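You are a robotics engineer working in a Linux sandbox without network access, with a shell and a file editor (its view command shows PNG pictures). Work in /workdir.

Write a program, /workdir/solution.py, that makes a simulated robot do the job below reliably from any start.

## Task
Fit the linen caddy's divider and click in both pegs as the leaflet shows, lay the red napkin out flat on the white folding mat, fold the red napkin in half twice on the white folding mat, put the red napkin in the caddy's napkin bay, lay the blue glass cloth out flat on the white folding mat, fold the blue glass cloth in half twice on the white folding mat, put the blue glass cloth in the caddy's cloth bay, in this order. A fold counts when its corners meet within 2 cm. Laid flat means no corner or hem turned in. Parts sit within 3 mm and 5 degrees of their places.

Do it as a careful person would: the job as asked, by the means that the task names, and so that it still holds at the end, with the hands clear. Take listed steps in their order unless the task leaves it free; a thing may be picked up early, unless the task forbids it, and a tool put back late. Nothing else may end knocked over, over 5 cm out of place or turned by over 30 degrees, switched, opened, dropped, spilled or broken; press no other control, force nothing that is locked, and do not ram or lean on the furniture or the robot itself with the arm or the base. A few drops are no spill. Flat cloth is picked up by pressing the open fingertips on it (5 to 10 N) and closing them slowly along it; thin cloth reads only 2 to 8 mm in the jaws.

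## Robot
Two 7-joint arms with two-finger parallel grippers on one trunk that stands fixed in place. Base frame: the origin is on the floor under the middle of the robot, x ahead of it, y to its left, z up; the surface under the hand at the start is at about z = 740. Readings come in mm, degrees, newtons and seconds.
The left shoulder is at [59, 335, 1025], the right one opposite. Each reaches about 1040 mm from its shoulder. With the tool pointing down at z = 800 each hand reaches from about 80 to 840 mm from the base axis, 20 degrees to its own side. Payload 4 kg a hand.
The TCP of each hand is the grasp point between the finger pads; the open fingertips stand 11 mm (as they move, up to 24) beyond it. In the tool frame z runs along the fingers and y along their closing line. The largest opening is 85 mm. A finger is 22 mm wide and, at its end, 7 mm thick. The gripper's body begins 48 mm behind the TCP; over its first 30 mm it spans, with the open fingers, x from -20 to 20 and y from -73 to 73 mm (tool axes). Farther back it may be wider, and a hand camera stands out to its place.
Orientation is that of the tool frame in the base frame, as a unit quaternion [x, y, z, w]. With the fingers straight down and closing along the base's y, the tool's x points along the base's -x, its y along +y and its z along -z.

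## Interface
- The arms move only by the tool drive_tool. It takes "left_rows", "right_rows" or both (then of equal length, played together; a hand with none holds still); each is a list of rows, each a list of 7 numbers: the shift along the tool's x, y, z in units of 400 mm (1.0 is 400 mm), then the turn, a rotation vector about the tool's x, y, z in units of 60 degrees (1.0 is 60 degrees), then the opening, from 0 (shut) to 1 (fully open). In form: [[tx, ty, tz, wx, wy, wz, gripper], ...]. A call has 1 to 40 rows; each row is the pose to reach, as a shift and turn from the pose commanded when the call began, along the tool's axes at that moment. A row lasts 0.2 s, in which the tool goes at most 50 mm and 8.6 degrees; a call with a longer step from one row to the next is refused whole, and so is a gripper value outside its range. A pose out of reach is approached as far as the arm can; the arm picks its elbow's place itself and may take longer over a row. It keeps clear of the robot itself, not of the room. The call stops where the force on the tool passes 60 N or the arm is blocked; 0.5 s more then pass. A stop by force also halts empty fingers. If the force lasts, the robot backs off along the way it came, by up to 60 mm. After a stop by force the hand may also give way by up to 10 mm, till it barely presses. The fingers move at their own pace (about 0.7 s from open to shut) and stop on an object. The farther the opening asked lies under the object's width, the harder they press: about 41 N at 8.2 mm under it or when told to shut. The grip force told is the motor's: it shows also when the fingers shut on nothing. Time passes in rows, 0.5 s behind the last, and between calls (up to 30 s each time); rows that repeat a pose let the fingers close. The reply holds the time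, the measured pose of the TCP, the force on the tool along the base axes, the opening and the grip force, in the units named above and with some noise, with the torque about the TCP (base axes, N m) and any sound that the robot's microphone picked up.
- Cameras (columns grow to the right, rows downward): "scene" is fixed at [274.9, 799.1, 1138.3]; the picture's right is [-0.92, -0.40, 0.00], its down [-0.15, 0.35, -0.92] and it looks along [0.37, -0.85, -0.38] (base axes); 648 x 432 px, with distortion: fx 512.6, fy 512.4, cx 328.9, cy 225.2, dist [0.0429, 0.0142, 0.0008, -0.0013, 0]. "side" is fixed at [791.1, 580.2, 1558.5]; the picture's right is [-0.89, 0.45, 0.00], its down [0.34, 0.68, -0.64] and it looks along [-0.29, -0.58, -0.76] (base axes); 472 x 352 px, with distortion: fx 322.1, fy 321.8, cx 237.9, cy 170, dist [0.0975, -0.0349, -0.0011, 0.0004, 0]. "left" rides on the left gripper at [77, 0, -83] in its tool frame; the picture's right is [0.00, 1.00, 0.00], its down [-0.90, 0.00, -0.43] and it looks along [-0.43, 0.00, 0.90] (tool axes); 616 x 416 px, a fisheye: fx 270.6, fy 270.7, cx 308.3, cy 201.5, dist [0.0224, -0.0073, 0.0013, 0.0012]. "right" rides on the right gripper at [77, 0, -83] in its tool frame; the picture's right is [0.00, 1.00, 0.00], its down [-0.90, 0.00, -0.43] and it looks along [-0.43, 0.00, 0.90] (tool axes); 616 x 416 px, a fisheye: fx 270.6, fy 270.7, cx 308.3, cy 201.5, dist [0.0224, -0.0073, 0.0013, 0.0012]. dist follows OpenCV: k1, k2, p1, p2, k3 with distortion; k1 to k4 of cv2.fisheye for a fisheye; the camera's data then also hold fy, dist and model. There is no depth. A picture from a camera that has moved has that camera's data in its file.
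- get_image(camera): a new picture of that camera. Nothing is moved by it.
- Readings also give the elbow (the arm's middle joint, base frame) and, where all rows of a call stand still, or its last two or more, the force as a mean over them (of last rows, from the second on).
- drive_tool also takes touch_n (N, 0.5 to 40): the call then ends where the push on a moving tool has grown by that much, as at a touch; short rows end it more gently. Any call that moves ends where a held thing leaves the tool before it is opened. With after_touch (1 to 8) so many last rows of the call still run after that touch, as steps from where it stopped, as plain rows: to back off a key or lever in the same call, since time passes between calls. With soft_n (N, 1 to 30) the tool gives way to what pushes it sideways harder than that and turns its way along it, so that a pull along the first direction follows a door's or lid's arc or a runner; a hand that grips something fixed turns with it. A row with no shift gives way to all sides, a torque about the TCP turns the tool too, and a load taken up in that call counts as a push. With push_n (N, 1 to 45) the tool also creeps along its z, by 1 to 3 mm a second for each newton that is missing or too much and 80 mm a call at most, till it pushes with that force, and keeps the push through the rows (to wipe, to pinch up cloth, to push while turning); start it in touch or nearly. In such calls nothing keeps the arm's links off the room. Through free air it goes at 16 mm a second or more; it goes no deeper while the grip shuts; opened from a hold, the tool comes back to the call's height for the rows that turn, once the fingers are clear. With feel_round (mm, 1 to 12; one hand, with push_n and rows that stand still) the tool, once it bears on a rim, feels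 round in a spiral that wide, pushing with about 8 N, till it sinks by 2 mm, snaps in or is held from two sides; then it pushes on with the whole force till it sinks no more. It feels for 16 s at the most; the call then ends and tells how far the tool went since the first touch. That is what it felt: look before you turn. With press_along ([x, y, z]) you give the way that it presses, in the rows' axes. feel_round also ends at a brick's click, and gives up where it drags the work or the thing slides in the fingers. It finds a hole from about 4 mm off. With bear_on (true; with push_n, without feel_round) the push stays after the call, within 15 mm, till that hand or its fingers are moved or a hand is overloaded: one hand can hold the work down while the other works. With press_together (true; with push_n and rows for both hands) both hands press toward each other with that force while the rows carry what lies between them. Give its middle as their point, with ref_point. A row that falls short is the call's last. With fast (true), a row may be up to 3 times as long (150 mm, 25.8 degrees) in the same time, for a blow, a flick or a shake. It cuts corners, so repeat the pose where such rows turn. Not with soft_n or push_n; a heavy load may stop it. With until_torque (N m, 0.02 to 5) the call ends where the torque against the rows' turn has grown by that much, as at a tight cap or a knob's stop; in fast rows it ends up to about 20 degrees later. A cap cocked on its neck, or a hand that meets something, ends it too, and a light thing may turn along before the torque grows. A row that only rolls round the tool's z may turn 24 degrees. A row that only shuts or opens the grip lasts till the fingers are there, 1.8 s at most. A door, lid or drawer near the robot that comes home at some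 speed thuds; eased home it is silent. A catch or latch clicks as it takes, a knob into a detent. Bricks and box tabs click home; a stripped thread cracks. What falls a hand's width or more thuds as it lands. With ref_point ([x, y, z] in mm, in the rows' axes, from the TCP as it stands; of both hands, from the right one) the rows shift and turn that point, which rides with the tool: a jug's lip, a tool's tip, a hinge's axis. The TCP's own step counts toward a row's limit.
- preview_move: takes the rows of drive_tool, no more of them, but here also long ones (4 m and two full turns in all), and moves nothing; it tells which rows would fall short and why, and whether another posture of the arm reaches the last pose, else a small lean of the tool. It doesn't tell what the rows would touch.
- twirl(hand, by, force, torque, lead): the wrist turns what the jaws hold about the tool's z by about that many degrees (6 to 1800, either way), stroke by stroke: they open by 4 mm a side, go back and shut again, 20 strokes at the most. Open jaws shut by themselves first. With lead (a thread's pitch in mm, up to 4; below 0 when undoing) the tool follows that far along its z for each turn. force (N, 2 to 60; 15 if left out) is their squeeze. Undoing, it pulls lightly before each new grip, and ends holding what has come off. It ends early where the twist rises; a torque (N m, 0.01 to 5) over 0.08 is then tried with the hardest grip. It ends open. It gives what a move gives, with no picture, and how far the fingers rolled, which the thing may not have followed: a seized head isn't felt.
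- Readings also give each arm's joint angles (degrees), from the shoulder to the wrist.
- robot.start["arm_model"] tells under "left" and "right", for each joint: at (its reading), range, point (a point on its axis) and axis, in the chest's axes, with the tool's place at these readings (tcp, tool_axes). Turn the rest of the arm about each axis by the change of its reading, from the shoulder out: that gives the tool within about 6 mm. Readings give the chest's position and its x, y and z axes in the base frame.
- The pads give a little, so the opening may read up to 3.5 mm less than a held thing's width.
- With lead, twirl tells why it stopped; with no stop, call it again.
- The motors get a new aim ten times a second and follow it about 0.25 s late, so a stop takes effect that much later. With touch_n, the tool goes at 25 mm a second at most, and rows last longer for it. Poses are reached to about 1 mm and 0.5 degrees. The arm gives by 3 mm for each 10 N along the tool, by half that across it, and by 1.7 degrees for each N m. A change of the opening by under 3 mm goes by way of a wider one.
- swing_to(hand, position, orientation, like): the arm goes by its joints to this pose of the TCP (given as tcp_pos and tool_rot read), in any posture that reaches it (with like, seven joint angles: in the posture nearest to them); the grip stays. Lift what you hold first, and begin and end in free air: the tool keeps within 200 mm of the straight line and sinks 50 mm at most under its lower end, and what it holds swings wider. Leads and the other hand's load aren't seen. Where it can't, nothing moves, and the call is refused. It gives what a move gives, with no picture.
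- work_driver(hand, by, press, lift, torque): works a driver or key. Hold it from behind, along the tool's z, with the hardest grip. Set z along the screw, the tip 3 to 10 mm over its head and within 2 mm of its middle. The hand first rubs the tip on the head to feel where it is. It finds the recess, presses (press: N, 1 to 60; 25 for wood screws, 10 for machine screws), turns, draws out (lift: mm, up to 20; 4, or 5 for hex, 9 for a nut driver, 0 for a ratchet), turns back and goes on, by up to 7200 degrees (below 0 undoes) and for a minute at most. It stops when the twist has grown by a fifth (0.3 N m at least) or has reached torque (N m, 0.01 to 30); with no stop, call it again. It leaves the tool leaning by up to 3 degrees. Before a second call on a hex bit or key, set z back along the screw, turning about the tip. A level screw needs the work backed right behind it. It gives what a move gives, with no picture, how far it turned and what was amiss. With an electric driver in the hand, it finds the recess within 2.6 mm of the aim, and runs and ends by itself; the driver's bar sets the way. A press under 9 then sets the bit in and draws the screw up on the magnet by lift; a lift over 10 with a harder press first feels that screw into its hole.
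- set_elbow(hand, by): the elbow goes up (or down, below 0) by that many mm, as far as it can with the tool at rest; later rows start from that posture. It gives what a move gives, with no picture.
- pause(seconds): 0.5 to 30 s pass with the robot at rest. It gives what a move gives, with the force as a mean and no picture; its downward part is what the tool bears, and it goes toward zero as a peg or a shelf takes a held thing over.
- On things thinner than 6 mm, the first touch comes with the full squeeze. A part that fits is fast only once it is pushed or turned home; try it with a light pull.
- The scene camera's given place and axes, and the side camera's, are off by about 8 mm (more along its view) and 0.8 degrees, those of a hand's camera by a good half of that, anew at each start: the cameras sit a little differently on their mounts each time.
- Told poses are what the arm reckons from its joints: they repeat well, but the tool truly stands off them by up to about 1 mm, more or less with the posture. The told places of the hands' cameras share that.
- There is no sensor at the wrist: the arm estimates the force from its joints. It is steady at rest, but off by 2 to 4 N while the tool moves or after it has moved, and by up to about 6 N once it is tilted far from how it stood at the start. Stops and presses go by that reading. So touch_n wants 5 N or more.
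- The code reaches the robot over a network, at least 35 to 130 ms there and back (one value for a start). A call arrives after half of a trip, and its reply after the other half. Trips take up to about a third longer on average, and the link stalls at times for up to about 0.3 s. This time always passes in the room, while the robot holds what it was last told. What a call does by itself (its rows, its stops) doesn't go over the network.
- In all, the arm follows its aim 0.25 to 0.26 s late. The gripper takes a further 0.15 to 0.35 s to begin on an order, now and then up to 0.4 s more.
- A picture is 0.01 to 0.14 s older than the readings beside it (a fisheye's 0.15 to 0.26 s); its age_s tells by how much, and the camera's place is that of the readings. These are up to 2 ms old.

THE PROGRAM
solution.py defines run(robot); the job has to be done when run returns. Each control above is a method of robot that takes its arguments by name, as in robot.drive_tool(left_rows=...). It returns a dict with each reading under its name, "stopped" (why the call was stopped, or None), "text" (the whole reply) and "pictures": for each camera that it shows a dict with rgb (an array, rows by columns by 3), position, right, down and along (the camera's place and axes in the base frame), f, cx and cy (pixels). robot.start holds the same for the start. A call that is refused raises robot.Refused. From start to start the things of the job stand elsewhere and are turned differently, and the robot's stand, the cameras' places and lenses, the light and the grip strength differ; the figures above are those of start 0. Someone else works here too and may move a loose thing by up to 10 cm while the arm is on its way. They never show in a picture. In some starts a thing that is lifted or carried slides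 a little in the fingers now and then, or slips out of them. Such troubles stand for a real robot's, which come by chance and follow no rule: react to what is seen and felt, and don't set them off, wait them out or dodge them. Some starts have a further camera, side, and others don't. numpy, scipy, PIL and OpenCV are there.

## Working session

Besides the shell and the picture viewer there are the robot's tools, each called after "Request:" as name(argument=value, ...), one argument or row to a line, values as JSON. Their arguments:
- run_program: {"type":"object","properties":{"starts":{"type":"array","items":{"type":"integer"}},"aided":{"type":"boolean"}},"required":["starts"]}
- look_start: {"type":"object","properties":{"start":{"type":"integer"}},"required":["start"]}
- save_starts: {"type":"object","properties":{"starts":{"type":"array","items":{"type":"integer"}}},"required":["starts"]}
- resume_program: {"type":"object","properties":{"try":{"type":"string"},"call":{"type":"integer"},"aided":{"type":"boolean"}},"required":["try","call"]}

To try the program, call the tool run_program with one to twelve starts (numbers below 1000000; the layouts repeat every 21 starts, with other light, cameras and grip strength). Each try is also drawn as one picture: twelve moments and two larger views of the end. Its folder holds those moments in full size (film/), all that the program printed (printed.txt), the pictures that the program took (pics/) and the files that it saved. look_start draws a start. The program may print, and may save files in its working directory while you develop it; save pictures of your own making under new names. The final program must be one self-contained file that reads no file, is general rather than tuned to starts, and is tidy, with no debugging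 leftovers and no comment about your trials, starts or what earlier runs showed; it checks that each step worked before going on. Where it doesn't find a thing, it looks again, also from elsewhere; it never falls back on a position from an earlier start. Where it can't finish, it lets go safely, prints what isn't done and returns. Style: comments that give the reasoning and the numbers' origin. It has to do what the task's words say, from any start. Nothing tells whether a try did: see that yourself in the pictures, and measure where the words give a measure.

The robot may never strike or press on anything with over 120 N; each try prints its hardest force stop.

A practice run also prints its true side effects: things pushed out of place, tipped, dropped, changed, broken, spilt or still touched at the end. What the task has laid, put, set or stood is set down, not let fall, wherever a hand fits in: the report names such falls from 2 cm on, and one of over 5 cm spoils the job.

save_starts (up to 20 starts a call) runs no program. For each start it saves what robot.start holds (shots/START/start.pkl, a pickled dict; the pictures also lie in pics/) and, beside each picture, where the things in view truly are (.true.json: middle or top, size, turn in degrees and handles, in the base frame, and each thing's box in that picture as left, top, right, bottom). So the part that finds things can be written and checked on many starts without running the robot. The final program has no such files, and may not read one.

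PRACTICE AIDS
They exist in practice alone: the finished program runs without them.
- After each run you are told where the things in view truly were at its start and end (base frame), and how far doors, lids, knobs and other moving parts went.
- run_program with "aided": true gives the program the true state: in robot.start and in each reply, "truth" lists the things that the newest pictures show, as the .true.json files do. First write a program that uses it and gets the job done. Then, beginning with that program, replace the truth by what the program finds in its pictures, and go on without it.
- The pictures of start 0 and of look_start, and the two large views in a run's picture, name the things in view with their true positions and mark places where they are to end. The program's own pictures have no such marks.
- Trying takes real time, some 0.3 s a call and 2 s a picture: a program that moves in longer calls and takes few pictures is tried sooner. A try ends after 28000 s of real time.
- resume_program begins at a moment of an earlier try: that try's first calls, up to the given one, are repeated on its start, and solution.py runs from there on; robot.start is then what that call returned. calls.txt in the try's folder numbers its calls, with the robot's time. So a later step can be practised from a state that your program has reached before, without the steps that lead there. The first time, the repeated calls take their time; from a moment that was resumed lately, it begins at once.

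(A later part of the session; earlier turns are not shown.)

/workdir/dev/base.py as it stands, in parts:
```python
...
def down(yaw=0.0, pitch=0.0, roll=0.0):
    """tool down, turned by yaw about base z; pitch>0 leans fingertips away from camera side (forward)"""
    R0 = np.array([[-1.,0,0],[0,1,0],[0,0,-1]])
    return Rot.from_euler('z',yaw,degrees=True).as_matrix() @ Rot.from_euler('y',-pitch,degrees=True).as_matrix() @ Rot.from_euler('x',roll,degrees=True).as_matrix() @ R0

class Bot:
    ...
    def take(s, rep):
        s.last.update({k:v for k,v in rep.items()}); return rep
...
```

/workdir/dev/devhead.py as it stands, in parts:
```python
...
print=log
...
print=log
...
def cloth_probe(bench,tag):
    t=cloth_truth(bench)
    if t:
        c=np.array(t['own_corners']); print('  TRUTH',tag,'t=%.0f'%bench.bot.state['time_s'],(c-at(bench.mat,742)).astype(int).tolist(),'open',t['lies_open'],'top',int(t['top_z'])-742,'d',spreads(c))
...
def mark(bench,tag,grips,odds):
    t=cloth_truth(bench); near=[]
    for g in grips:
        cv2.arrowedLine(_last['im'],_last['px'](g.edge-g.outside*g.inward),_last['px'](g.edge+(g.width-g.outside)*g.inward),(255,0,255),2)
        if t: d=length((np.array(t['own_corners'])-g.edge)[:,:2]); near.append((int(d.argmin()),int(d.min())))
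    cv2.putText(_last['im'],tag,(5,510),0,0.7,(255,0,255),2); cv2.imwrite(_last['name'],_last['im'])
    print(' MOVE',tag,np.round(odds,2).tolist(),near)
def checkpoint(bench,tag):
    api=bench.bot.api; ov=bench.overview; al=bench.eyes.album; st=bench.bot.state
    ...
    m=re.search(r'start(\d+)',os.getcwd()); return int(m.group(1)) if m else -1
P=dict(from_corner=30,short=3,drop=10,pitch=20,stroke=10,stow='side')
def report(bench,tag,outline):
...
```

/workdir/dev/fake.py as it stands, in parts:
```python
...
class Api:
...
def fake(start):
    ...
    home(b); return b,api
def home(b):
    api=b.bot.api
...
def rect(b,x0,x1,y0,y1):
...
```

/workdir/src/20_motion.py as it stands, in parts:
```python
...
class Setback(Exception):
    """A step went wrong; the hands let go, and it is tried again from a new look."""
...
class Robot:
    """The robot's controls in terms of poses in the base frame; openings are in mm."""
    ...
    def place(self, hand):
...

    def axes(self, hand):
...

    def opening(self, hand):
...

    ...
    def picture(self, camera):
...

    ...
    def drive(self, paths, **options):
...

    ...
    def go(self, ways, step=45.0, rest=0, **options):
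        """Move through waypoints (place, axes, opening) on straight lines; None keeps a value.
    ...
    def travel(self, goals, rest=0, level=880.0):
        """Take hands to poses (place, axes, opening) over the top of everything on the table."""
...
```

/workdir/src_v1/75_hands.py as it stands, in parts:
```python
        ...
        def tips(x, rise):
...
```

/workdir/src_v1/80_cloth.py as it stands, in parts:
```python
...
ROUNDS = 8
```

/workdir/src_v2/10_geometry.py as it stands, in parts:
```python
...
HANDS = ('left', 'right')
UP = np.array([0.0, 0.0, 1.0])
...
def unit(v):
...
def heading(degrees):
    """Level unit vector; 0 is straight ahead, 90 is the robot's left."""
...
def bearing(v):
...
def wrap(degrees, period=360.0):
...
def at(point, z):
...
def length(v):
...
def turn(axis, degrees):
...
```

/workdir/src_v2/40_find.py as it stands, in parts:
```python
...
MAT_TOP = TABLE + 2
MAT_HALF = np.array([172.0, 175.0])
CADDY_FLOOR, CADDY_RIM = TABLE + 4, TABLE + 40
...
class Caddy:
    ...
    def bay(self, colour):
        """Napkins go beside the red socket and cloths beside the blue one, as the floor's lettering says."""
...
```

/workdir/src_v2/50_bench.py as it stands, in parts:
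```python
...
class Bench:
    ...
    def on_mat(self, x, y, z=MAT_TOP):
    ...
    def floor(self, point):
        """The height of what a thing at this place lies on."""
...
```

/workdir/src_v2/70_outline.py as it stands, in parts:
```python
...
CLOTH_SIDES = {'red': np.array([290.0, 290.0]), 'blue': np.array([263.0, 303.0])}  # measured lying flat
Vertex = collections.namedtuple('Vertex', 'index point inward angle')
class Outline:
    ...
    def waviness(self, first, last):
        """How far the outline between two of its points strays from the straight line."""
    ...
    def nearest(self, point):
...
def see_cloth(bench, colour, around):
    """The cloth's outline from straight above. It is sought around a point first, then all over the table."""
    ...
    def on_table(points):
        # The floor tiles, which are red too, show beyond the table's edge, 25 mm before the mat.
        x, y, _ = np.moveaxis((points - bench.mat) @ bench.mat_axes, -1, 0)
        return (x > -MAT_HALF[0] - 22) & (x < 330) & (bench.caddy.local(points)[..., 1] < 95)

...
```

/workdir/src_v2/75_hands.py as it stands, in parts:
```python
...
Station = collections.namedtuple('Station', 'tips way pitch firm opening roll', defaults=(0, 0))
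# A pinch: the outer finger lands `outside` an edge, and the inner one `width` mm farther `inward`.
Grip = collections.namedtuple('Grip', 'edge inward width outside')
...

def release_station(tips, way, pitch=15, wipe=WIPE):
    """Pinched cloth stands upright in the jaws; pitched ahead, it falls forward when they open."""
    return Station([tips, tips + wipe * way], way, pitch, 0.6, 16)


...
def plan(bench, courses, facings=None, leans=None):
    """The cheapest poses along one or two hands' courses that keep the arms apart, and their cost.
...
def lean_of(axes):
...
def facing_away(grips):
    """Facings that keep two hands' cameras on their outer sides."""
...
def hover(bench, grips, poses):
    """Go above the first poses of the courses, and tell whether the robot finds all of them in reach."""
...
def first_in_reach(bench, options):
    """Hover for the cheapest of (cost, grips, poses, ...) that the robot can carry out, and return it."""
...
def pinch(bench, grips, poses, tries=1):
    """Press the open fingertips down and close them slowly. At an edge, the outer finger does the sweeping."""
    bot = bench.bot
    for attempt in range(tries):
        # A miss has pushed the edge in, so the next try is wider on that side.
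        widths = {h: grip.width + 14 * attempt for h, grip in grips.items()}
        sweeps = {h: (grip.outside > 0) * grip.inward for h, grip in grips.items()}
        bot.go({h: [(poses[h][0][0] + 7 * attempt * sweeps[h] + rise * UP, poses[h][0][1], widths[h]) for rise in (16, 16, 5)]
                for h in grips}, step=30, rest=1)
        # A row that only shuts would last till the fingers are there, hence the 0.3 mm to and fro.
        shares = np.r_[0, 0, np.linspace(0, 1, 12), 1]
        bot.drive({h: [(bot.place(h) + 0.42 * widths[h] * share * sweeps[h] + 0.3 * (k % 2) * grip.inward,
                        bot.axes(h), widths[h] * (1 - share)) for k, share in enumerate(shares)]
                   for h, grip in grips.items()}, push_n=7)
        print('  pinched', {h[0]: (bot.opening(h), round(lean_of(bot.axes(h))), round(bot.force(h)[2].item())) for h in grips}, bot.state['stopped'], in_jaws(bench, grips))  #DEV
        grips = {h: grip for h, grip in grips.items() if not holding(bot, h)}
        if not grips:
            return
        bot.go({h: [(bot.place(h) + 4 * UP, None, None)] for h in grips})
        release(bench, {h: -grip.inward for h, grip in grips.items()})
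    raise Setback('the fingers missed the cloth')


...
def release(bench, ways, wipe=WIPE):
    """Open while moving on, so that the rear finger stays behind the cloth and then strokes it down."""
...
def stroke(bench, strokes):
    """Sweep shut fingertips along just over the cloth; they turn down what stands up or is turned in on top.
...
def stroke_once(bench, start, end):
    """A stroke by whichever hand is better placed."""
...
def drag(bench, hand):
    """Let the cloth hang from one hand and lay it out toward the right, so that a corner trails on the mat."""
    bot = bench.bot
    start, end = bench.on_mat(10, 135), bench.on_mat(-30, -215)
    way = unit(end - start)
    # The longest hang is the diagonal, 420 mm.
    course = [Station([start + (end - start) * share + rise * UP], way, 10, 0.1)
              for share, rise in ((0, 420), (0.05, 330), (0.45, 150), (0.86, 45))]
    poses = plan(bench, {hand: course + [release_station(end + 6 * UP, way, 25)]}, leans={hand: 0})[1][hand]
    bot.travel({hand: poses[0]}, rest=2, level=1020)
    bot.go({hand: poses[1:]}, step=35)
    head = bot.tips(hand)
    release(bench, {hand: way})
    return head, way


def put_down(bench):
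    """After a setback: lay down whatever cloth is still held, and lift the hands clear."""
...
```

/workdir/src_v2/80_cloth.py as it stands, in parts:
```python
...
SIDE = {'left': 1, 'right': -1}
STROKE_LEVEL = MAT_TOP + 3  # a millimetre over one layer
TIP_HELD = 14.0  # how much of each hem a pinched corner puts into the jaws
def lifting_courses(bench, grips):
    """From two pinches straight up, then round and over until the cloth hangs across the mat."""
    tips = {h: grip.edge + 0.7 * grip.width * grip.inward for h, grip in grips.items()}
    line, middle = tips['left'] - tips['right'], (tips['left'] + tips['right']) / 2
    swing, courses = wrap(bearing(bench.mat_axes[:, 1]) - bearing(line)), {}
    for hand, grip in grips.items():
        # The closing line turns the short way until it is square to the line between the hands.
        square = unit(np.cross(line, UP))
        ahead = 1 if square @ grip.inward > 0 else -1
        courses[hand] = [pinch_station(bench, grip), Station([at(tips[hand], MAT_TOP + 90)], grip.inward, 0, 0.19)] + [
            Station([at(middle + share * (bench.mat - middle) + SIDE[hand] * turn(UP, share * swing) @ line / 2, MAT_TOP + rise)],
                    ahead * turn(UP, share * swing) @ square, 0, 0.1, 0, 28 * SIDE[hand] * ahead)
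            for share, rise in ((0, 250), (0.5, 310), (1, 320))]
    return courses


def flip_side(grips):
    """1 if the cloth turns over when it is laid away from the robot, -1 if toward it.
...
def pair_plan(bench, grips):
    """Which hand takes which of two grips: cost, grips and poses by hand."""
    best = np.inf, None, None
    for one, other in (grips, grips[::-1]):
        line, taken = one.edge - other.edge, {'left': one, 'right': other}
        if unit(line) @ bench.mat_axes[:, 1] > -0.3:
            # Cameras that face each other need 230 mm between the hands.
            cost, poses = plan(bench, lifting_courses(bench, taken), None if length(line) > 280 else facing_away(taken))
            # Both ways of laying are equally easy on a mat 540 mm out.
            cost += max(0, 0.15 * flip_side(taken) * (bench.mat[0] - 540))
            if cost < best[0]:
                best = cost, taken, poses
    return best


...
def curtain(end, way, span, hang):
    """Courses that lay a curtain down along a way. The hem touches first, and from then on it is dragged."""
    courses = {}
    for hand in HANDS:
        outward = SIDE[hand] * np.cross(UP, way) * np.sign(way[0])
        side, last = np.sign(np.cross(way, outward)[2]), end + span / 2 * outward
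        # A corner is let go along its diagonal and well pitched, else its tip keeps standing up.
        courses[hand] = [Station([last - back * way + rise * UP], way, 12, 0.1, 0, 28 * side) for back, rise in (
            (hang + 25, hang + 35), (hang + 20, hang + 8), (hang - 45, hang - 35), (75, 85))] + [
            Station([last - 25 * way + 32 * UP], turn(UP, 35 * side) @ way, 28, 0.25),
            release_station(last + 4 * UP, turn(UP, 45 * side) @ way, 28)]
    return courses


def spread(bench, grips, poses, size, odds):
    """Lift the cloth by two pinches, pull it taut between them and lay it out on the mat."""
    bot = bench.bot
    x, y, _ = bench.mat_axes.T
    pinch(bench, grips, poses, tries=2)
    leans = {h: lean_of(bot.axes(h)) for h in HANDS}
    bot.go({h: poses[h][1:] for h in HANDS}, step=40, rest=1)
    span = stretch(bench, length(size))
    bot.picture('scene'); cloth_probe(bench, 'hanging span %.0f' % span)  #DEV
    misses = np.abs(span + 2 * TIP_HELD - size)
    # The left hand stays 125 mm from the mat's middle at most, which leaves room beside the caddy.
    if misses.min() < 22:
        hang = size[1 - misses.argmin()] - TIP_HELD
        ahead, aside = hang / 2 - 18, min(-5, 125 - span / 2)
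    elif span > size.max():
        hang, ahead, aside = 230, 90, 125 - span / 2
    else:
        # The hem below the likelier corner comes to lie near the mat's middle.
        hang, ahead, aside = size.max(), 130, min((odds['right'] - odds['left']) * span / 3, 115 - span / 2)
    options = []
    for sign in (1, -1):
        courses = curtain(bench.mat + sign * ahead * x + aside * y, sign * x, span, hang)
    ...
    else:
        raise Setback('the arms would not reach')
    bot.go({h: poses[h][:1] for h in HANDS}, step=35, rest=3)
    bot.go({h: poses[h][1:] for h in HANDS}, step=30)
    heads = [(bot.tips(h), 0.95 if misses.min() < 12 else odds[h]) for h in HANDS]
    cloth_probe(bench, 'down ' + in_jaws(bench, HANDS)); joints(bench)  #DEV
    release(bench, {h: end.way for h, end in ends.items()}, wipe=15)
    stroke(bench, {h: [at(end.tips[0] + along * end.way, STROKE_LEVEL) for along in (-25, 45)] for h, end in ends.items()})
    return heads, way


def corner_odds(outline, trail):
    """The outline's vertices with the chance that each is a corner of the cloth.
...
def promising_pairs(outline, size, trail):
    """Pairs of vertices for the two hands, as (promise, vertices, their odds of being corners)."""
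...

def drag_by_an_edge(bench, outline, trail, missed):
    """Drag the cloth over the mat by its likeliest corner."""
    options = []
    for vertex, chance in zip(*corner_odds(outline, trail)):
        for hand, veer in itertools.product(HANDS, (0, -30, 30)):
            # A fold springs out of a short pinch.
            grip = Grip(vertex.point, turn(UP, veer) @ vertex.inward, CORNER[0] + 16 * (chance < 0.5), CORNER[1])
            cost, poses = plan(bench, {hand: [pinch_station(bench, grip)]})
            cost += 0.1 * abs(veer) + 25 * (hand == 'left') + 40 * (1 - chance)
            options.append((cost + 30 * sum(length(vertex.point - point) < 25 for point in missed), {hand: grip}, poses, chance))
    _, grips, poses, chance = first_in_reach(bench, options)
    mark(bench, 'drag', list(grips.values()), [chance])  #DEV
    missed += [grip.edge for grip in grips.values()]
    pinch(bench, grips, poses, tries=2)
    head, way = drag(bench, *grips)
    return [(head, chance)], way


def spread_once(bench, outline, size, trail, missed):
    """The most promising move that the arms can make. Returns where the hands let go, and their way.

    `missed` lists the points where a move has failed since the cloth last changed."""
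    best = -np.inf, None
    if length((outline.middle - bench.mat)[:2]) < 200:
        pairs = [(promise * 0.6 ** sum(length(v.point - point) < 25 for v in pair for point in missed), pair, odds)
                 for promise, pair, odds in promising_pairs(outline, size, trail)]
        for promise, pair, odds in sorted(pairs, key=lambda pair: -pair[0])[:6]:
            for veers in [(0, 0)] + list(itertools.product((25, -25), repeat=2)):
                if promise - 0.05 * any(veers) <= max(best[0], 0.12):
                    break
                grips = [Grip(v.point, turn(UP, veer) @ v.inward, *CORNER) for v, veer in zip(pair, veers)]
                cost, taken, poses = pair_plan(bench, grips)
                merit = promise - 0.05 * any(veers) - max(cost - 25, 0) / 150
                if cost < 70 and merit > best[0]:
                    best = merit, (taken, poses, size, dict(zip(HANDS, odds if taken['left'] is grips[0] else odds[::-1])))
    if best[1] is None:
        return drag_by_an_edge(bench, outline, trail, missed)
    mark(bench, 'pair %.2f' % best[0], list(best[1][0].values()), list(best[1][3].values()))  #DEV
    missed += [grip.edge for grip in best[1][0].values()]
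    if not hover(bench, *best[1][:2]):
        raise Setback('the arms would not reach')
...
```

```bash
cd /workdir; python3 - <<'E'
def sub(path,a,b,n=1):
    s=open(path).read(); assert a in s,(path,a); open(path,'w').write(s.replace(a,b,n))
m='/workdir/src/75_hands.py'
s=open(m).read()
a=s.index('# A pinch: the outer finger'); b=s.index('def release_station')
s=s[:a]+'''# A pinch: the outer finger lands `outside` an edge and the inner one `width` mm farther `inward`.
# Of that width the outer finger covers `sweep`.
Grip = collections.namedtuple('Grip', 'edge inward width outside sweep')

WIPE = 38.0
LEANS = np.arange(-44, 45, 4.0)


def edge_grip(bench, edge, inward, width=42, outside=4):
    """A pinch that stands some 15 mm of a corner or a hem up between the pads.

    The inner finger holds the cloth still and the outer one sweeps, but only as far as the mat's
    edge if it lands beside the mat: it would catch on that step."""
    steps = np.arange(0, width + 1, 2.0)
    ends = edge + (steps[:, None, None] - outside) * inward + np.outer([-11, 11], np.cross(UP, inward))
    inside = (MAT_HALF - np.abs((ends - bench.mat) @ bench.mat_axes)[..., :2]).min(2).max(1)
    catches = inside[0] < 2 and inside.max() > -2
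    return Grip(edge, inward, width, outside, steps[np.argmax(inside > -4)] if catches else width)


def anchor(grip):
    """Where the fingers meet."""
    return grip.edge + (grip.sweep - grip.outside) * grip.inward


def pinch_station(bench, grip):
    """An outer finger that lands beside the cloth is 2 mm the lower one, so that it scrapes under every layer."""
    outer, inner = (grip.edge + (along - grip.outside) * grip.inward for along in (0, grip.width))
    drop = 2.2 + bench.floor(inner) - bench.floor(outer) if grip.outside > 0 else 0
    return Station([at((outer + inner) / 2, bench.floor(outer))], grip.inward, -np.degrees(drop / grip.width), 4, grip.width)


'''+s[b:]
open(m,'w').write(s)
sub(m,'''        sweeps = {h: (grip.outside > 0) * grip.inward for h, grip in grips.items()}
        bot.go({h: [(poses[h][0][0] + 7 * attempt * sweeps[h] + rise * UP, poses[h][0][1], widths[h]) for rise in (16, 16, 5)]
                for h in grips}, step=30, rest=1)''','''        sweeps = {h: (2 * grip.sweep / grip.width - 1) * grip.inward for h, grip in grips.items()}
        bot.go({h: [(poses[h][0][0] + 7 * attempt * grip.inward + rise * UP, poses[h][0][1], widths[h]) for rise in (16, 16, 5)]
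                for h, grip in grips.items()}, step=30, rest=1)''')
sub(m,'bench.on_mat(10, 135), bench.on_mat(-30, -215)',"bench.on_mat(10, 135), bench.on_mat(P['drag_x'], -215)")

m='/workdir/src/80_cloth.py'
sub(m,'''    tips = {h: grip.edge + 0.7 * grip.width * grip.inward for h, grip in grips.items()}
''','''    tips = {h: anchor(grip) - 4 * grip.inward for h, grip in grips.items()}
''')
sub(m,'''            Station([at(middle + share * (bench.mat - middle) + SIDE[hand] * turn(UP, share * swing) @ line / 2, MAT_TOP + rise)],
                    ahead * turn(UP, share * swing) @ square, 0, 0.1, 0, 28 * SIDE[hand] * ahead)
            for share, rise in ((0, 250), (0.5, 310), (1, 320))]''','''            Station([at(middle + moved * (bench.mat - middle) + SIDE[hand] * turn(UP, swung * swing) @ line / 2, MAT_TOP + rise)],
                    ahead * turn(UP, swung * swing) @ square, 0, 0.1, 0, 28 * SIDE[hand] * ahead)
            for moved, swung, rise in ((0.3, 0, 200), (0.7, 0.2, 290), (1, 0.6, 320), (1, 1, 320))]''')
sub(m,'''        if unit(line) @ bench.mat_axes[:, 1] > -0.3:
''','''        # From a pinch at the cloth's side the hands swing round the way that takes the cloth's body ahead.
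        if unit(line) @ bench.mat_axes[:, 1] > (-0.4 if flip_side(taken) > 0 else 0.5):
''')
sub(m,'''            # Both ways of laying are equally easy on a mat 540 mm out.
            cost += max(0, 0.15 * flip_side(taken) * (bench.mat[0] - 540))
''','')
sub(m,'''            (hang + 25, hang + 35), (hang + 20, hang + 8), (hang - 45, hang - 35), (75, 85))] + [''',
'''            (hang + 55, hang + 35), (hang - 35, hang - 20), (75, 85))] + [''')
sub(m,'ahead, aside = hang / 2 - 18, min(-5, 125 - span / 2)','ahead, aside = hang / 2 - 12, min(0, 128 - span / 2)')
sub(m,'''    leans = {h: lean_of(bot.axes(h)) for h in HANDS}
''','''    leans = {h: lean_of(bot.axes(h)) for h in HANDS}
    # A corner reads 3.5 mm at the most, even doubled.
    odds = {h: odds[h] if bot.opening(h) < 4.5 else min(odds[h], 0.5) for h in HANDS}
''')
s=open(m).read()
a=s.index('def drag_by_an_edge')
s=s[:a]+'''def drag_by_an_edge(bench, outline, trail, missed):
    """Drag the cloth over the mat by its likeliest corner."""
    options = []
    for vertex, chance in zip(*corner_odds(outline, trail)):
        for hand, veer in itertools.product(HANDS, (0, -30, 30)):
            # A fold springs out of a short pinch.
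            grip = edge_grip(bench, vertex.point, turn(UP, veer) @ vertex.inward, 58 if chance < 0.5 else 42)
            cost, poses = plan(bench, {hand: [pinch_station(bench, grip)]})
            cost += 0.1 * abs(veer) + 25 * (hand == 'left') + 40 * (1 - chance)
            options.append((cost + 30 * sum(length(vertex.point - point) < 25 for point in missed), {hand: grip}, poses, chance))
    _, grips, poses, chance = first_in_reach(bench, options)
    mark(bench, 'drag', list(grips.values()), [chance])  #DEV
    missed += [grip.edge for grip in grips.values()]
    pinch(bench, grips, poses, tries=2)
    head, way = drag(bench, *grips)
    return [(head, chance)], way


def sides_to_flip(outline, corners, raised):
    """Like promising_pairs(), for a cloth that lies nearly flat.

    A tip that stands up is pinched without harm and comes out flat, while it would be dragged
    under if it trailed. So the side with such tips is the one to take."""
    vertices = []
    for corner in corners:
        inward = unit(corners.mean(0) - corner)
        near = outline.rim[length(np.cross(outline.rim - corner, inward)) < 11]
        vertices.append(Vertex(0, corner + ((near - corner) @ inward).min() * inward, inward, 90))
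    standing = [any(length((corner - point)[:2]) < 60 for point in raised) for corner in corners]
    return [(0.7 + 0.15 * (standing[k - 1] + standing[k]), (vertices[k - 1], vertices[k]), (0.95, 0.95)) for k in range(4)]


def spread_once(bench, outline, size, pairs, trail, missed):
    """The most promising move that the arms can make. Returns where the hands let go, and their way.

    `missed` lists the points where a move has failed since the cloth last changed."""
    best = -np.inf, None
    pairs = [(promise * 0.6 ** sum(length(v.point - point) < 25 for v in pair for point in missed), pair, odds)
             for promise, pair, odds in pairs if length((outline.middle - bench.mat)[:2]) < 200]
    for promise, pair, odds in sorted(pairs, key=lambda pair: -pair[0])[:6]:
        for veers in [(0, 0)] + list(itertools.product((25, -25), repeat=2)):
            if promise - 0.05 * any(veers) <= max(best[0], 0.12):
                break
            grips = [edge_grip(bench, v.point, turn(UP, veer) @ v.inward) for v, veer in zip(pair, veers)]
            cost, taken, poses = pair_plan(bench, grips)
            merit = promise - 0.05 * any(veers) - max(cost - 25, 0) / 150
            if cost < 80 and merit > best[0]:
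                best = merit, (taken, poses, size, dict(zip(HANDS, odds if taken['left'] is grips[0] else odds[::-1])))
    if best[1] is None:
        return drag_by_an_edge(bench, outline, trail, missed)
    mark(bench, 'pair %.2f' % best[0], list(best[1][0].values()), list(best[1][3].values()))  #DEV
    missed += [grip.edge for grip in best[1][0].values()]
    if not hover(bench, *best[1][:2]):
        raise Setback('the arms would not reach')
    return spread(bench, *best[1])


def flatness(outline, size):
    """None unless the cloth lies open; else its corners, how far short of each it ends, and whether its hems lie well."""
    if outline.area < 0.85 * size.prod():
        return None
    corners, gaps = outline.corners()
    ends = [outline.nearest(corner) for corner in corners]
    waves = max(outline.waviness(ends[k - 1], ends[k]) for k in range(4))
    sides = length(corners - np.roll(corners, 1, 0))
    short = min((np.tile(wanted, 2) - sides for wanted in (size, size[::-1])), key=lambda short: np.abs(short).sum()).max()
    print('  flat? gaps', gaps, 'waves %.0f short %.0f area %.2f' % (waves, short, outline.area / size.prod()))  #DEV
    if gaps.max() > 45 or waves > 35 or short > 45:
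        return None
    # A hem that is turned in takes 20 mm or more from the outline, and a blunt corner some of that too.
    return corners, gaps, max(waves - 4, short) < 16 + max(gaps.max() - 10, 0) and outline.area > 0.955 * size.prod()


def slide(bench, corners):
    """Press the shut fingertips on the flat cloth, ahead of its middle, and draw it square onto the mat."""
    bot, middle = bench.bot, corners.mean(0)
    x, y, _ = bench.mat_axes.T
    askew = np.mean([wrap(bearing(corners[k] - corners[k - 1]) - bearing(x), 90) for k in range(4)])
    offsets = {h: np.clip(8 * (bench.mat - middle) @ x, -85, 85) * x + SIDE[h] * 100 * y for h in HANDS}
    ways = {h: (at(middle + offset, MAT_TOP), bench.mat + turn(UP, -askew) @ offset) for h, offset in offsets.items()}
    _, poses = plan(bench, {h: [Station(way, x, 0, 0.5)] for h, way in ways.items()}, {h: (SIDE[h],) for h in HANDS})
    print(' SLIDE', (bench.mat - middle)[:2], round(askew))  #DEV
    bot.travel({h: (poses[h][0][0] + 30 * UP, poses[h][0][1], 0) for h in HANDS})
    bot.go({h: [(poses[h][0][0] + 4 * UP, None, None)] for h in HANDS}, step=15, rest=1)
    count = int(max(length(end - start) for start, end in ways.values()) / 6) + 2
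    bot.drive({h: [(bot.place(h) + share * (end - start), bot.axes(h), 0) for share in np.r_[0, 0, 0, np.linspace(0, 1, min(count, 30)), 1]]
               for h, (start, end) in ways.items()}, push_n=6)
    bot.go({h: [(bot.place(h) + 40 * UP, None, None)] for h in HANDS})


def lay_flat(bench, colour, around):
    """Returns the flat cloth's outline."""
    size, trail, missed, raised, strokes, slides = CLOTH_SIDES[colour], None, [], [], 0, 0
    for _ in range(ROUNDS):
        outline = see_cloth(bench, colour, around)
        around = outline.middle
        corners, gaps, smooth = flatness(outline, size) or (None, None, False)
        # A tip that stands upright falls 9 mm short of its corner, one that is turned in 12 mm or more.
        blunt = smooth and gaps.max() > (10.5 if strokes else 7)
        if smooth and not blunt and (slides > 2 or np.all(np.abs((corners - bench.mat) @ bench.mat_axes)[:, :2] < MAT_HALF - 2)):
            return outline
        if bench.bot.state['time_s'] > P['until']: break  #DEV
        try:
            if blunt and strokes < 2:
                strokes += 1
                for corner, gap in zip(corners, gaps):
                    if gap > 7:
                        outward = unit(corner - corners.mean(0))
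                        print(' STROKE', (corner - bench.mat)[:2], gap)  #DEV
                        stroke_once(bench, *(at(corner + along * outward, STROKE_LEVEL) for along in (-2 * gap - 25, 15)))
                        raised.append(corner)
            elif smooth and not blunt:
                slides += 1
                slide(bench, corners)
            else:
                pairs = promising_pairs(outline, size, trail) if corners is None else sides_to_flip(outline, corners, raised)
                trail = spread_once(bench, outline, size, pairs, trail, missed)
                # Tips that were taken standing lie flat now.
                raised = [head for head, _ in trail[0]] if corners is None else []
                around, missed, strokes, slides = bench.mat, [], 0, 0
        except Setback as trouble:
            print('Laying out the %s cloth: %s.' % (colour, trouble))
            if any(bench.bot.tips(h)[2] > CADDY_RIM + 30 and bench.bot.asked[h] == 0 for h in HANDS):
                trail, missed, around = None, [], bench.mat
            put_down(bench)
    raise Setback("the %s cloth won't lie flat" % colour)
'''
s=s.replace("STROKE_LEVEL = MAT_TOP + 3  # a millimetre over one layer","STROKE_LEVEL = MAT_TOP + 3.5  # just over one layer")
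open(m,'w').write(s)
E
cat > src/85_fold.py <<'E'


# ---------------------------------------------------------------- folding

def hem_grip(bench, outline, corner, beside, along, width=42):
    """A pinch on the edge between two corners, `along` mm from the first; at 0 it takes the corner itself."""
    way = unit(beside - corner)
    inward = np.cross(UP, way) * np.sign(np.cross(UP, way) @ (outline.middle - corner))
    if along == 0:
        inward = unit(inward + way)
    offsets = outline.rim - corner - along * way
    # The outer finger has to clear whatever sticks out most across its width.
    near = (length(np.cross(offsets, inward)) < 13) & (length(offsets) < 40)
    return edge_grip(bench, corner + along * way + min(offsets[near] @ inward, default=0) * inward, inward, width, 5)


def folding_course(bench, grip, moved, goals, level, pitch):
    """Carry a pinch over to its mirror image, in which the edge `moved` lies on the edge `goals`.

    Both edges are pairs of corners, and it is the first ones that have to meet."""
    old, new = unit(moved[1] - moved[0]), unit(goals[1] - goals[0])
    mirror = np.outer(new, old) + np.outer(np.cross(new, UP), np.cross(UP, old))
    start, way = at(anchor(grip), MAT_TOP), -mirror @ grip.inward
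    end = at(goals[0] + mirror @ (start - moved[0]) - P['short'] * way, MAT_TOP + level)
    swing = wrap(bearing(way) - bearing(grip.inward))
    # The arc stays a tenth inside the half circle about the crease, so the lower half isn't lifted.
    arc = [Station([start + (end - start) * s + np.sin(np.pi * s) ** 0.8 * (0.45 * length(end - start) * UP + 4 * old)],
                   turn(UP, s * swing) @ grip.inward, (pitch + 3) * s - 3, 0.3, 0, 0.22 * swing * np.sin(np.pi * s))
           for s in np.arange(1, 8) / 8]
    return [pinch_station(bench, grip)] + arc + [release_station(end, way, pitch, wipe=15)]


def end_of(corners, way, first):
    """The two corners that lie farthest along a way; of these the one farthest along `first` leads."""
    return sorted(sorted(corners, key=lambda corner: corner @ way)[2:], key=lambda corner: -corner @ first)


def fold(bench, options, level):
    """Carry out the cheapest of (cost, grips, poses, courses, way), and stroke the pinched edge down. Returns the way."""
    bot = bench.bot
    print('  fold options', [(np.round(o[0]).item(), ''.join(h[0] for h in o[1]), round(bearing(o[4]))) for o in options])  #DEV
    _, grips, poses, courses, way = first_in_reach(bench, options)
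    mark(bench, 'fold', list(grips.values()), [])  #DEV
    pinch(bench, grips, poses)
    cloth_probe(bench, 'pinched')  #DEV
    bot.go({h: poses[h][1:] for h in grips}, step=22, rest=1)
    bot.picture('scene'); cloth_probe(bench, 'over pitch %s' % [round(np.degrees(np.arcsin(-bot.axes(h)[:, 2] @ courses[h][-1].way))) for h in grips])  #DEV
    ends = {h: course[-1] for h, course in courses.items()}
    release(bench, {h: end.way for h, end in ends.items()}, wipe=15)
    cloth_probe(bench, 'released')  #DEV
    stroke(bench, {h: [at(end.tips[0] + along * end.way, MAT_TOP + level) for along in (-15, 50)] for h, end in ends.items()})
    return way


def step_cost(grips):
    """A fold needs the whole sweep, to catch every layer and to keep the cloth in its place."""
    return 60 * sum(grip.sweep < grip.width for grip in grips.values())


def first_fold(bench, outline):
    """Lay the near hem on the far one, or the other way round. Returns the way that it went."""
    x, y, _ = bench.mat_axes.T
    corners, options = outline.corners()[0], []
    for way in (x, -x):
        grips, courses = {}, {}
        for hand in HANDS:
            moved, goals = (end_of(corners, sign * way, SIDE[hand] * y) for sign in (-1, 1))
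            grips[hand] = hem_grip(bench, outline, *moved, P['along1'])
            courses[hand] = folding_course(bench, grips[hand], moved, goals, 8, 25)
        cost, poses = plan(bench, courses)
        options.append((cost + step_cost(grips) + 40 * ((way @ bench.laid > 0) == (P['along1'] == 0)), grips, poses, courses, way))
    return fold(bench, options, 8)


def second_fold(bench, outline, opened):
    """Carry one end of the strip over to the other. `opened` points from its crease to its open side.

    Returns the way that the end went."""
    y = bench.mat_axes[:, 1]
    corners, options = outline.corners()[0], []
    for way in (y, -y):
        moved, goals = (end_of(corners, sign * way, opened) for sign in (-1, 1))
        alongs = [length(moved[1] - moved[0]) - 22 if along < 0 else along for along in P['along2']]
        for hands in itertools.permutations(HANDS, len(alongs)):
            grips = {h: hem_grip(bench, outline, *moved, along, 46) for h, along in zip(hands, alongs)}
            courses = {h: folding_course(bench, grip, moved, goals, 12, 22) for h, grip in grips.items()}
            cost, poses = plan(bench, courses, facing_away(grips) if len(grips) > 1 else None)
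            options.append((cost + step_cost(grips), grips, poses, courses, way))
    return fold(bench, options, 13)


def stow(bench, colour, outline, loose):
    """Take the packet by its four corners, which keeps them together, and draw it over a wall into its bay.

    `loose` points from its middle to those corners."""
    bot, caddy = bench.bot, bench.caddy
    corners = outline.corners()[0]
    k, options = int(np.argmax(corners @ loose)), []
    grips = [hem_grip(bench, outline, corners[k], corners[(k + step) % 4], P['along3'], 52) for step in (1, -1)]
    for grip, quarter in itertools.product(grips[:1 + (P['along3'] > 0)], range(4)):
        way = heading(bearing(caddy.x) + 90 * quarter + 45 * (P['along3'] == 0))
        # Laid the way it was pinched, the packet turns over.
        offset = outline.middle - grip.edge - (grip.width - grip.outside) * grip.inward
        hang = max((corners - outline.middle + offset) @ grip.inward)
        end = caddy.bay(colour) + (offset @ grip.inward - 3) * way - offset @ np.cross(UP, grip.inward) * np.cross(UP, way)
        course = [Station([end - back * way + rise * UP], way, 10, 0.2) for back, rise in (
            (hang + 15, hang + 70), (hang, hang + 5), (60, 70), (25, 30))] + [release_station(end + 14 * UP, way, 10, wipe=14)]
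        lift = [pinch_station(bench, grip), Station([at(anchor(grip) + 20 * grip.inward, MAT_TOP + 80)], grip.inward, 0, 0.3),
                Station([at(anchor(grip) + 60 * grip.inward, MAT_TOP + hang + 75)], grip.inward, 0, 0.2)]
        cost, poses = plan(bench, {'left': lift + course})
        # Behind the bay there should be a plain wall, not the divider or a peg.
        cost += 25 * max(0, -way @ caddy.y) + 15 * max(0, way @ unit(caddy.bay(colour) - caddy.middle))
        options.append((cost + step_cost({'left': grip}), {'left': grip}, poses, way))
    print('  stow options', [(np.round(o[0]).item(), round(bearing(o[1]['left'].inward)), round(bearing(o[3]))) for o in options])  #DEV
    _, grips, poses, way = first_in_reach(bench, options)
    mark(bench, 'stow', list(grips.values()), [])  #DEV
    pinch(bench, grips, poses)
    cloth_probe(bench, 'pinched')  #DEV
    bot.go({'left': poses['left'][1:4]}, step=25, rest=2)
    bot.picture('scene'); cloth_probe(bench, 'above bay')  #DEV
    bot.go({'left': poses['left'][4:]}, step=18, rest=1)
    cloth_probe(bench, 'down')  #DEV
    release(bench, {'left': way}, wipe=14)


def do_cloth(bench, colour):
    bench.colour = colour  #DEV
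    outline = lay_flat(bench, colour, bench.on_mat(0, -350))
    checkpoint(bench, 'flat')  #DEV
    first = first_fold(bench, outline)
    outline = see_cloth(bench, colour, bench.mat)
    report(bench, 'ONCE', outline)  #DEV
    second = second_fold(bench, outline, first)
    outline = see_cloth(bench, colour, outline.middle)
    report(bench, 'TWICE', outline)  #DEV
    stow(bench, colour, outline, first + second)
    outline = see_cloth(bench, colour, bench.caddy.bay(colour))
    report(bench, 'STOWED', outline)  #DEV
E
python3 - <<'E'
def sub(path,a,b,n=1):
    s=open(path).read(); assert a in s,(path,a); open(path,'w').write(s.replace(a,b,n))
sub('/workdir/src/80_cloth.py',"    return heads, way\n","    bench.laid = way  #DEV\n    return heads, way\n")
sub('/workdir/dev/devhead.py',"P=dict(from_corner=30,short=3,drop=10,pitch=20,stroke=10,stow='side')","P=dict(short=2,along1=50,along2=[62],along3=0,drag_x=-30,until=420)\nROUNDS=14\nMASKS=[]")
sub('/workdir/src/70_outline.py',"        return (x > -MAT_HALF[0] - 22)","        for p in MASKS: x = np.where(length((points - p)[..., :2]) < 22, 999, x)  #DEV\n        return (x > -MAT_HALF[0] - 22)")
E
cat > dev/t5.py <<'E'
from fake import *
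import time,glob
Api.preview_move=lambda s,**k:{'text':'every row is in reach'}
Api.swing_to=lambda s,**k:dict(s.st,stopped=None)
Api.get_image=lambda s,camera:dict(s.st,pictures={camera:None})
lib.mark=lambda b,tag,g,o: print('  ',tag,[(x.edge-b.mat)[:2].round().tolist() for x in g])
lib.joints=lambda *a:None
lib.Robot.wound=lambda s,h:False
lib.stretch=lambda bench,longest:272
_p=lib.print
lib.print=lambda *a,**k: None if 'pinched' in str(a[0]) else _p(*a,**k)
for start in map(int,sys.argv[1:]):
    b,api=fake(start); print('==',start,b.mat); x,y,_=np.eye(3); b.laid=x
    def attempt(f):
        home(b); t=time.time()
        try: r=f()
        except Setback as e: print('SETBACK',e); r=None
        if min(api.worst)<0 or time.time()-t>3: print('   worst',np.round(api.worst),'cpu %.1f'%(time.time()-t))
        return r
    o=rect(b,-145,145,-150,140); c=o.corners()[0]
    for way in (x,-x,y,-y):
        attempt(lambda:spread_once(b,o,CLOTH_SIDES['red'],[p for p in sides_to_flip(o,c,end_of(c,way,x)) if p[0]>0.9],None,[]))
    attempt(lambda:slide(b,c+[10,-20,0]))
    for a in (0,50): lib.P['along1']=a; attempt(lambda:first_fold(b,o))
    for s in (1,-1):
        for a in ([62],[0],[40,-1]): lib.P['along2']=a; attempt(lambda:second_fold(b,rect(b,*sorted((0,145*s)),-150,140),s*x))
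    for a in (0,35):
        lib.P['along3']=a
        for col,s,t in (('red',1,1),('blue',-1,1),('blue',1,-1)): attempt(lambda:stow(b,col,rect(b,*sorted((0,145*s)),*sorted((0,145*t))),s*x+t*y))
E
dev/mk.sh; cd dev; python3 t5.py 1 2 10 2>&1 | cut -c1-190
```

```text
== 1 [ 398. -135.  742.]
   pair 1.00 [[145.0, 140.0], [145.0, -150.0]]
  lays [(0, 60.0), (-180, 62.0)] flip to -1.0
   pair 1.00 [[-145.0, 140.0], [-145.0, -150.0]]
  lays [(0, 20.0), (-180, 69.0)] flip to 1.0
   pair 1.00 [[145.0, 140.0], [-145.0, 140.0]]
   slack -27 right 18 31 [ 301. -177. 1071.] 40 [ 12. -22.] ['spread_once:1599', 'spread:1473', 'go:350'] [ 56.   3.   0. 104.  22.  86. -20.]
  lays [(0, 23.0), (-180, 103.0)] flip to 1.0
   worst [-27.  59.] cpu 0.6
   pair 1.00 [[-145.0, -150.0], [145.0, -150.0]]
  lays [(0, 20.0), (-180, 117.0)] flip to 1.0
 SLIDE [-10.  25.] 0
  fold options [(49.0, 'lr', 0), (41.0, 'lr', -180)]
   fold [[145.0, 140.0], [145.0, -150.0]]
   slack -16 left 5 9 [240.  11. 776.] -134 [12.  5.] ['fold:1721', 'stroke:1350', 'go:350'] [ 71.  35.   0. 122.  30.  27.  36.]
   worst [-16. 143.] cpu 0.5
  fold options [(51.0, 'lr', 0), (92.0, 'lr', -180)]
   fold [[-145.0, 90.0], [-145.0, -100.0]]
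  fold options [(14.0, 'l', 90), (1.0, 'r', 90), (19.0, 'l', -90), (0.0, 'r', -90)]
   fold [[83.0, 140.0]]
  fold options [(136.0, 'l', 90), (0.0, 'r', 90), (45.0, 'l', -90), (0.0, 'r', -90)]
   fold [[145.0, 140.0]]
  fold options [(334.0, 'lr', 90), (35.0, 'rl', 90), (101.0, 'lr', -90), (16.0, 'rl', -90)]
   fold [[105.0, 140.0], [22.0, 140.0]]
   slack -28 left 8 9 [ 415. -297.  811.] 179 [12. 12.] ['fold:1721', 'stroke:1350', 'go:350'] [ 67.  86.   0.   2.  16. 104. 118.]
   worst [-28.  24.] cpu 0.5
  fold options [(4.0, 'l', 90), (3.0, 'r', 90), (9.0, 'l', -90), (3.0, 'r', -90)]
   fold [[-83.0, -150.0]]
  fold options [(20.0, 'l', 90), (8.0, 'r', 90), (13.0, 'l', -90), (21.0, 'r', -90)]
   fold [[-145.0, -150.0]]
  fold options [(25.0, 'lr', 90), (290.0, 'rl', 90), (19.0, 'lr', -90), (80.0, 'rl', -90)]
   fold [[-105.0, 140.0], [-22.0, 140.0]]
   slack -17 left 8 9 [ 295. -297.  810.] -180 [-4. 12.] ['fold:1721', 'stroke:1350', 'go:350'] [ 70.  84.   0.   2.   0. 110. 110.]
   worst [-17.  23.] cpu 0.5
  stow options [(18.0, -135, 45), (26.0, -135, 135), (31.0, -135, -135), (23.0, -135, -45)]
   stow [[145.0, 145.0]]
   slack -48 left 26 35 [314.  46. 993.] -166 [ -6. -40.] ['<lambda>:29', 'stow:1789', 'go:350'] [ 16.   9.   0. 124. -53.  54. 175.]
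   worst [-48. 326.] cpu 1.0
  stow options [(12.0, -45, 45), (9.0, -45, 135), (24.0, -45, -135), (30.0, -45, -45)]
   stow [[-145.0, 145.0]]
  stow options [(110.0, 135, 45), (97.0, 135, 135), (120.0, 135, -135), (137.0, 135, -45)]
   slack -22 left 22 25 [ 531. -261.  803.] 45 [ -7. -10.] ['hover:1287', 'travel:393', 'go:350'] [ 46.  85.   0.   2. -12.  95. -93.]
   stow [[145.0, -145.0]]
   slack -21 left 0 4 [ 531. -261.  784.] 45 [ -7. -10.] ['stow:1787', 'pinch:1307', 'go:350'] [ 46.  86.   0.   2. -12.  93. -92.]
   slack -20 left 0 15 [ 531. -261.  773.] 45 [ -7. -10.] ['<lambda>:29', 'stow:1787', 'pinch:1311'] [ 47.  87.   0.   2. -12.  92. -92.]
   worst [-22. 204.] cpu 1.1
  stow options [(2.0, -90, 0), (11.0, -90, 90), (20.0, -90, 180), (26.0, -90, -90), (7.0, -180, 0), (4.0, -180, 90), (22.0, -180, 180), (27.0, -180, -90)]
   stow [[110.0, 145.0]]
  stow options [(16.0, 0, 0), (1.0, 0, 90), (8.0, 0, 180), (30.0, 0, -90), (16.0, -90, 0), (7.0, -90, 90), (6.0, -90, 180), (26.0, -90, -90)]
   stow [[-145.0, 110.0]]
  stow options [(24.0, 180, 0), (8.0, 180, 90), (9.0, 180, 180), (28.0, 180, -90), (25.0, 90, 0), (11.0, 90, 90), (5.0, 90, 180), (38.0, 90, -90)]
   stow [[110.0, -145.0]]
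== 2 [497. -35. 742.]
   pair 1.00 [[145.0, 140.0], [145.0, -150.0]]
  lays [(0, 58.0), (-180, 48.0)] flip to -1.0
   slack -14 left 13 20 [422.  95. 835.] -101 [18. -4.] ['spread_once:1599', 'spread:1498', 'go:350'] [ 38.  26.   0. 124.  31.  15.  33.]
   worst [-14.  83.] cpu 0.6
   pair 1.00 [[-145.0, 140.0], [-145.0, -150.0]]
  lays [(0, 16.0), (-180, 68.0)] flip to 1.0
   pair 1.00 [[145.0, 140.0], [-145.0, 140.0]]
  lays [(0, 20.0), (-180, 93.0)] flip to 1.0
   worst [-8. 29.] cpu 0.6
   pair 1.00 [[-145.0, -150.0], [145.0, -150.0]]
  lays [(0, 20.0), (-180, 78.0)] flip to 1.0
 SLIDE [-10.  25.] 0
  fold options [(46.0, 'lr', 0), (18.0, 'lr', -180)]
   fold [[145.0, 140.0], [145.0, -150.0]]
   worst [-10. 173.] cpu 0.5
  fold options [(15.0, 'lr', 0), (67.0, 'lr', -180)]
   fold [[-145.0, 90.0], [-145.0, -100.0]]
   slack -18 right 8 9 [ 661. -133.  805.] -89 [-20.  -4.] ['fold:1721', 'stroke:1350', 'go:350'] [  17.   85.    0.    2.   -2.  116. -107.]
   worst [-18.  63.] cpu 0.5
  fold options [(2.0, 'l', 90), (4.0, 'r', 90), (13.0, 'l', -90), (0.0, 'r', -90)]
   fold [[83.0, 140.0]]
  fold options [(117.0, 'l', 90), (25.0, 'r', 90), (43.0, 'l', -90), (4.0, 'r', -90)]
   fold [[145.0, 140.0]]
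  fold options [(103.0, 'lr', 90), (57.0, 'rl', 90), (81.0, 'lr', -90), (27.0, 'rl', -90)]
   fold [[105.0, 140.0], [22.0, 140.0]]
   worst [-1. 37.] cpu 0.5
  fold options [(2.0, 'l', 90), (1.0, 'r', 90), (2.0, 'l', -90), (2.0, 'r', -90)]
   fold [[-83.0, -150.0]]
  fold options [(10.0, 'l', 90), (3.0, 'r', 90), (2.0, 'l', -90), (9.0, 'r', -90)]
   fold [[-145.0, 140.0]]
  fold options [(43.0, 'lr', 90), (66.0, 'rl', 90), (21.0, 'lr', -90), (63.0, 'rl', -90)]
   fold [[-105.0, 140.0], [-22.0, 140.0]]
  stow options [(12.0, -135, 45), (20.0, -135, 135), (31.0, -135, -135), (19.0, -135, -45)]
   stow [[145.0, 145.0]]
   slack -43 left 24 35 [427. 131. 995.] -150 [  9. -34.] ['<lambda>:29', 'stow:1789', 'go:350'] [  5.  10.   0. 117. -45.  49. 174.]
   worst [-43. 445.] cpu 1.1
  stow options [(12.0, -45, 45), (10.0, -45, 135), (23.0, -45, -135), (31.0, -45, -45)]
   stow [[-145.0, 145.0]]
  stow options [(109.0, 135, 45), (96.0, 135, 135), (112.0, 135, -135), (131.0, 135, -45)]
   slack -22 left 22 25 [ 626. -166.  802.] 45 [4. 2.] ['hover:1287', 'travel:393', 'go:350'] [ 43.  85.   0.   2.   4.  96. -87.]
   stow [[145.0, -145.0]]
   slack -20 left 0 4 [ 626. -166.  783.] 45 [4. 2.] ['stow:1787', 'pinch:1307', 'go:350'] [ 43.  86.   0.   2.   4.  94. -87.]
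   slack -19 left 0 15 [ 626. -166.  772.] 45 [4. 2.] ['<lambda>:29', 'stow:1787', 'pinch:1311'] [ 43.  86.   0.   2.   4.  93. -87.]
   worst [-22. 285.] cpu 1.1
  stow options [(0.0, -90, 0), (11.0, -90, 90), (23.0, -90, 180), (25.0, -90, -90), (6.0, -180, 0), (2.0, -180, 90), (23.0, -180, 180), (26.0, -180, -90)]
   stow [[110.0, 145.0]]
  stow options [(16.0, 0, 0), (1.0, 0, 90), (9.0, 0, 180), (30.0, 0, -90), (16.0, -90, 0), (9.0, -90, 90), (5.0, -90, 180), (26.0, -90, -90)]
   stow [[-145.0, 110.0]]
  stow options [(27.0, 180, 0), (9.0, 180, 90), (5.0, 180, 180), (28.0, 180, -90), (24.0, 90, 0), (3.0, 90, 90), (4.0, 90, 180), (38.0, 90, -90)]
   stow [[110.0, -145.0]]
== 10 [598. -85. 742.]
   pair 1.00 [[145.0, 140.0], [145.0, -150.0]]
  lays [(0, 68.0), (-180, 41.0)] flip to -1.0
   worst [-3. 94.] cpu 0.6
   pair 1.00 [[-145.0, 140.0], [-145.0, -150.0]]
  lays [(0, 31.0), (-180, 65.0)] flip to 1.0
   worst [ -1. 146.] cpu 0.6
   pair 1.00 [[145.0, 140.0], [-145.0, 140.0]]
  lays [(0, 39.0), (-180, 81.0)] flip to 1.0
   worst [-1. 32.] cpu 0.6
   pair 0.99 [[-145.0, -150.0], [145.0, -150.0]]
  lays [(0, 57.0), (-180, 89.0)] flip to 1.0
 SLIDE [-10.  25.] 0
  fold options [(51.0, 'lr', 0), (11.0, 'lr', -180)]
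   fold [[145.0, 140.0], [145.0, -150.0]]
  fold options [(48.0, 'lr', 0), (73.0, 'lr', -180)]
   fold [[-145.0, 90.0], [-145.0, -100.0]]
   slack -30 left 8 9 [756.  13. 806.] -89 [ -5. -20.] ['fold:1721', 'stroke:1350', 'go:350'] [ 16.  87.   0.   2. -21.  96.  70.]
   worst [-30.  76.] cpu 0.5
  fold options [(45.0, 'l', 90), (7.0, 'r', 90), (37.0, 'l', -90), (2.0, 'r', -90)]
   fold [[83.0, 140.0]]
  fold options [(460.0, 'l', 90), (39.0, 'r', 90), (88.0, 'l', -90), (67.0, 'r', -90)]
   fold [[145.0, -150.0]]
   slack -27 right 8 9 [740.  65. 811.] -46 [ 19. -15.] ['fold:1721', 'stroke:1350', 'go:350'] [ 39.  87.   0.   2.  24.  91. -83.]
   worst [-27. 327.] cpu 0.5
  fold options [(433.0, 'lr', 90), (62.0, 'rl', 90), (134.0, 'lr', -90), (32.0, 'rl', -90)]
   fold [[105.0, 140.0], [22.0, 140.0]]
   worst [-8. 44.] cpu 0.5
  fold options [(3.0, 'l', 90), (0.0, 'r', 90), (15.0, 'l', -90), (0.0, 'r', -90)]
   fold [[-83.0, 140.0]]
  fold options [(13.0, 'l', 90), (1.0, 'r', 90), (2.0, 'l', -90), (6.0, 'r', -90)]
   fold [[-145.0, -150.0]]
  fold options [(43.0, 'lr', 90), (256.0, 'rl', 90), (18.0, 'lr', -90), (97.0, 'rl', -90)]
   fold [[-105.0, 140.0], [-22.0, 140.0]]
   worst [-0. 52.] cpu 0.5
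  stow options [(23.0, -135, 45), (17.0, -135, 135), (35.0, -135, -135), (21.0, -135, -45)]
   stow [[145.0, 145.0]]
  stow options [(16.0, -45, 45), (12.0, -45, 135), (26.0, -45, -135), (41.0, -45, -45)]
   stow [[-145.0, 145.0]]
  stow options [(437.0, 135, 45), (424.0, 135, 135), (445.0, 135, -135), (479.0, 135, -45)]
SETBACK the arms would not reach
  stow options [(4.0, -90, 0), (13.0, -90, 90), (27.0, -90, 180), (29.0, -90, -90), (13.0, -180, 0), (4.0, -180, 90), (23.0, -180, 180), (32.0, -180, -90)]
   stow [[145.0, 110.0]]
  stow options [(27.0, 0, 0), (1.0, 0, 90), (11.0, 0, 180), (33.0, 0, -90), (30.0, -90, 0), (15.0, -90, 90), (7.0, -90, 180), (26.0, -90, -90)]
   stow [[-145.0, 110.0]]
  stow options [(110.0, 180, 0), (270.0, 180, 90), (48.0, 180, 180), (81.0, 180, -90), (57.0, 90, 0), (41.0, 90, 90), (31.0, 90, 180), (281.0, 90, -90)]
   stow [[110.0, -145.0]]
```

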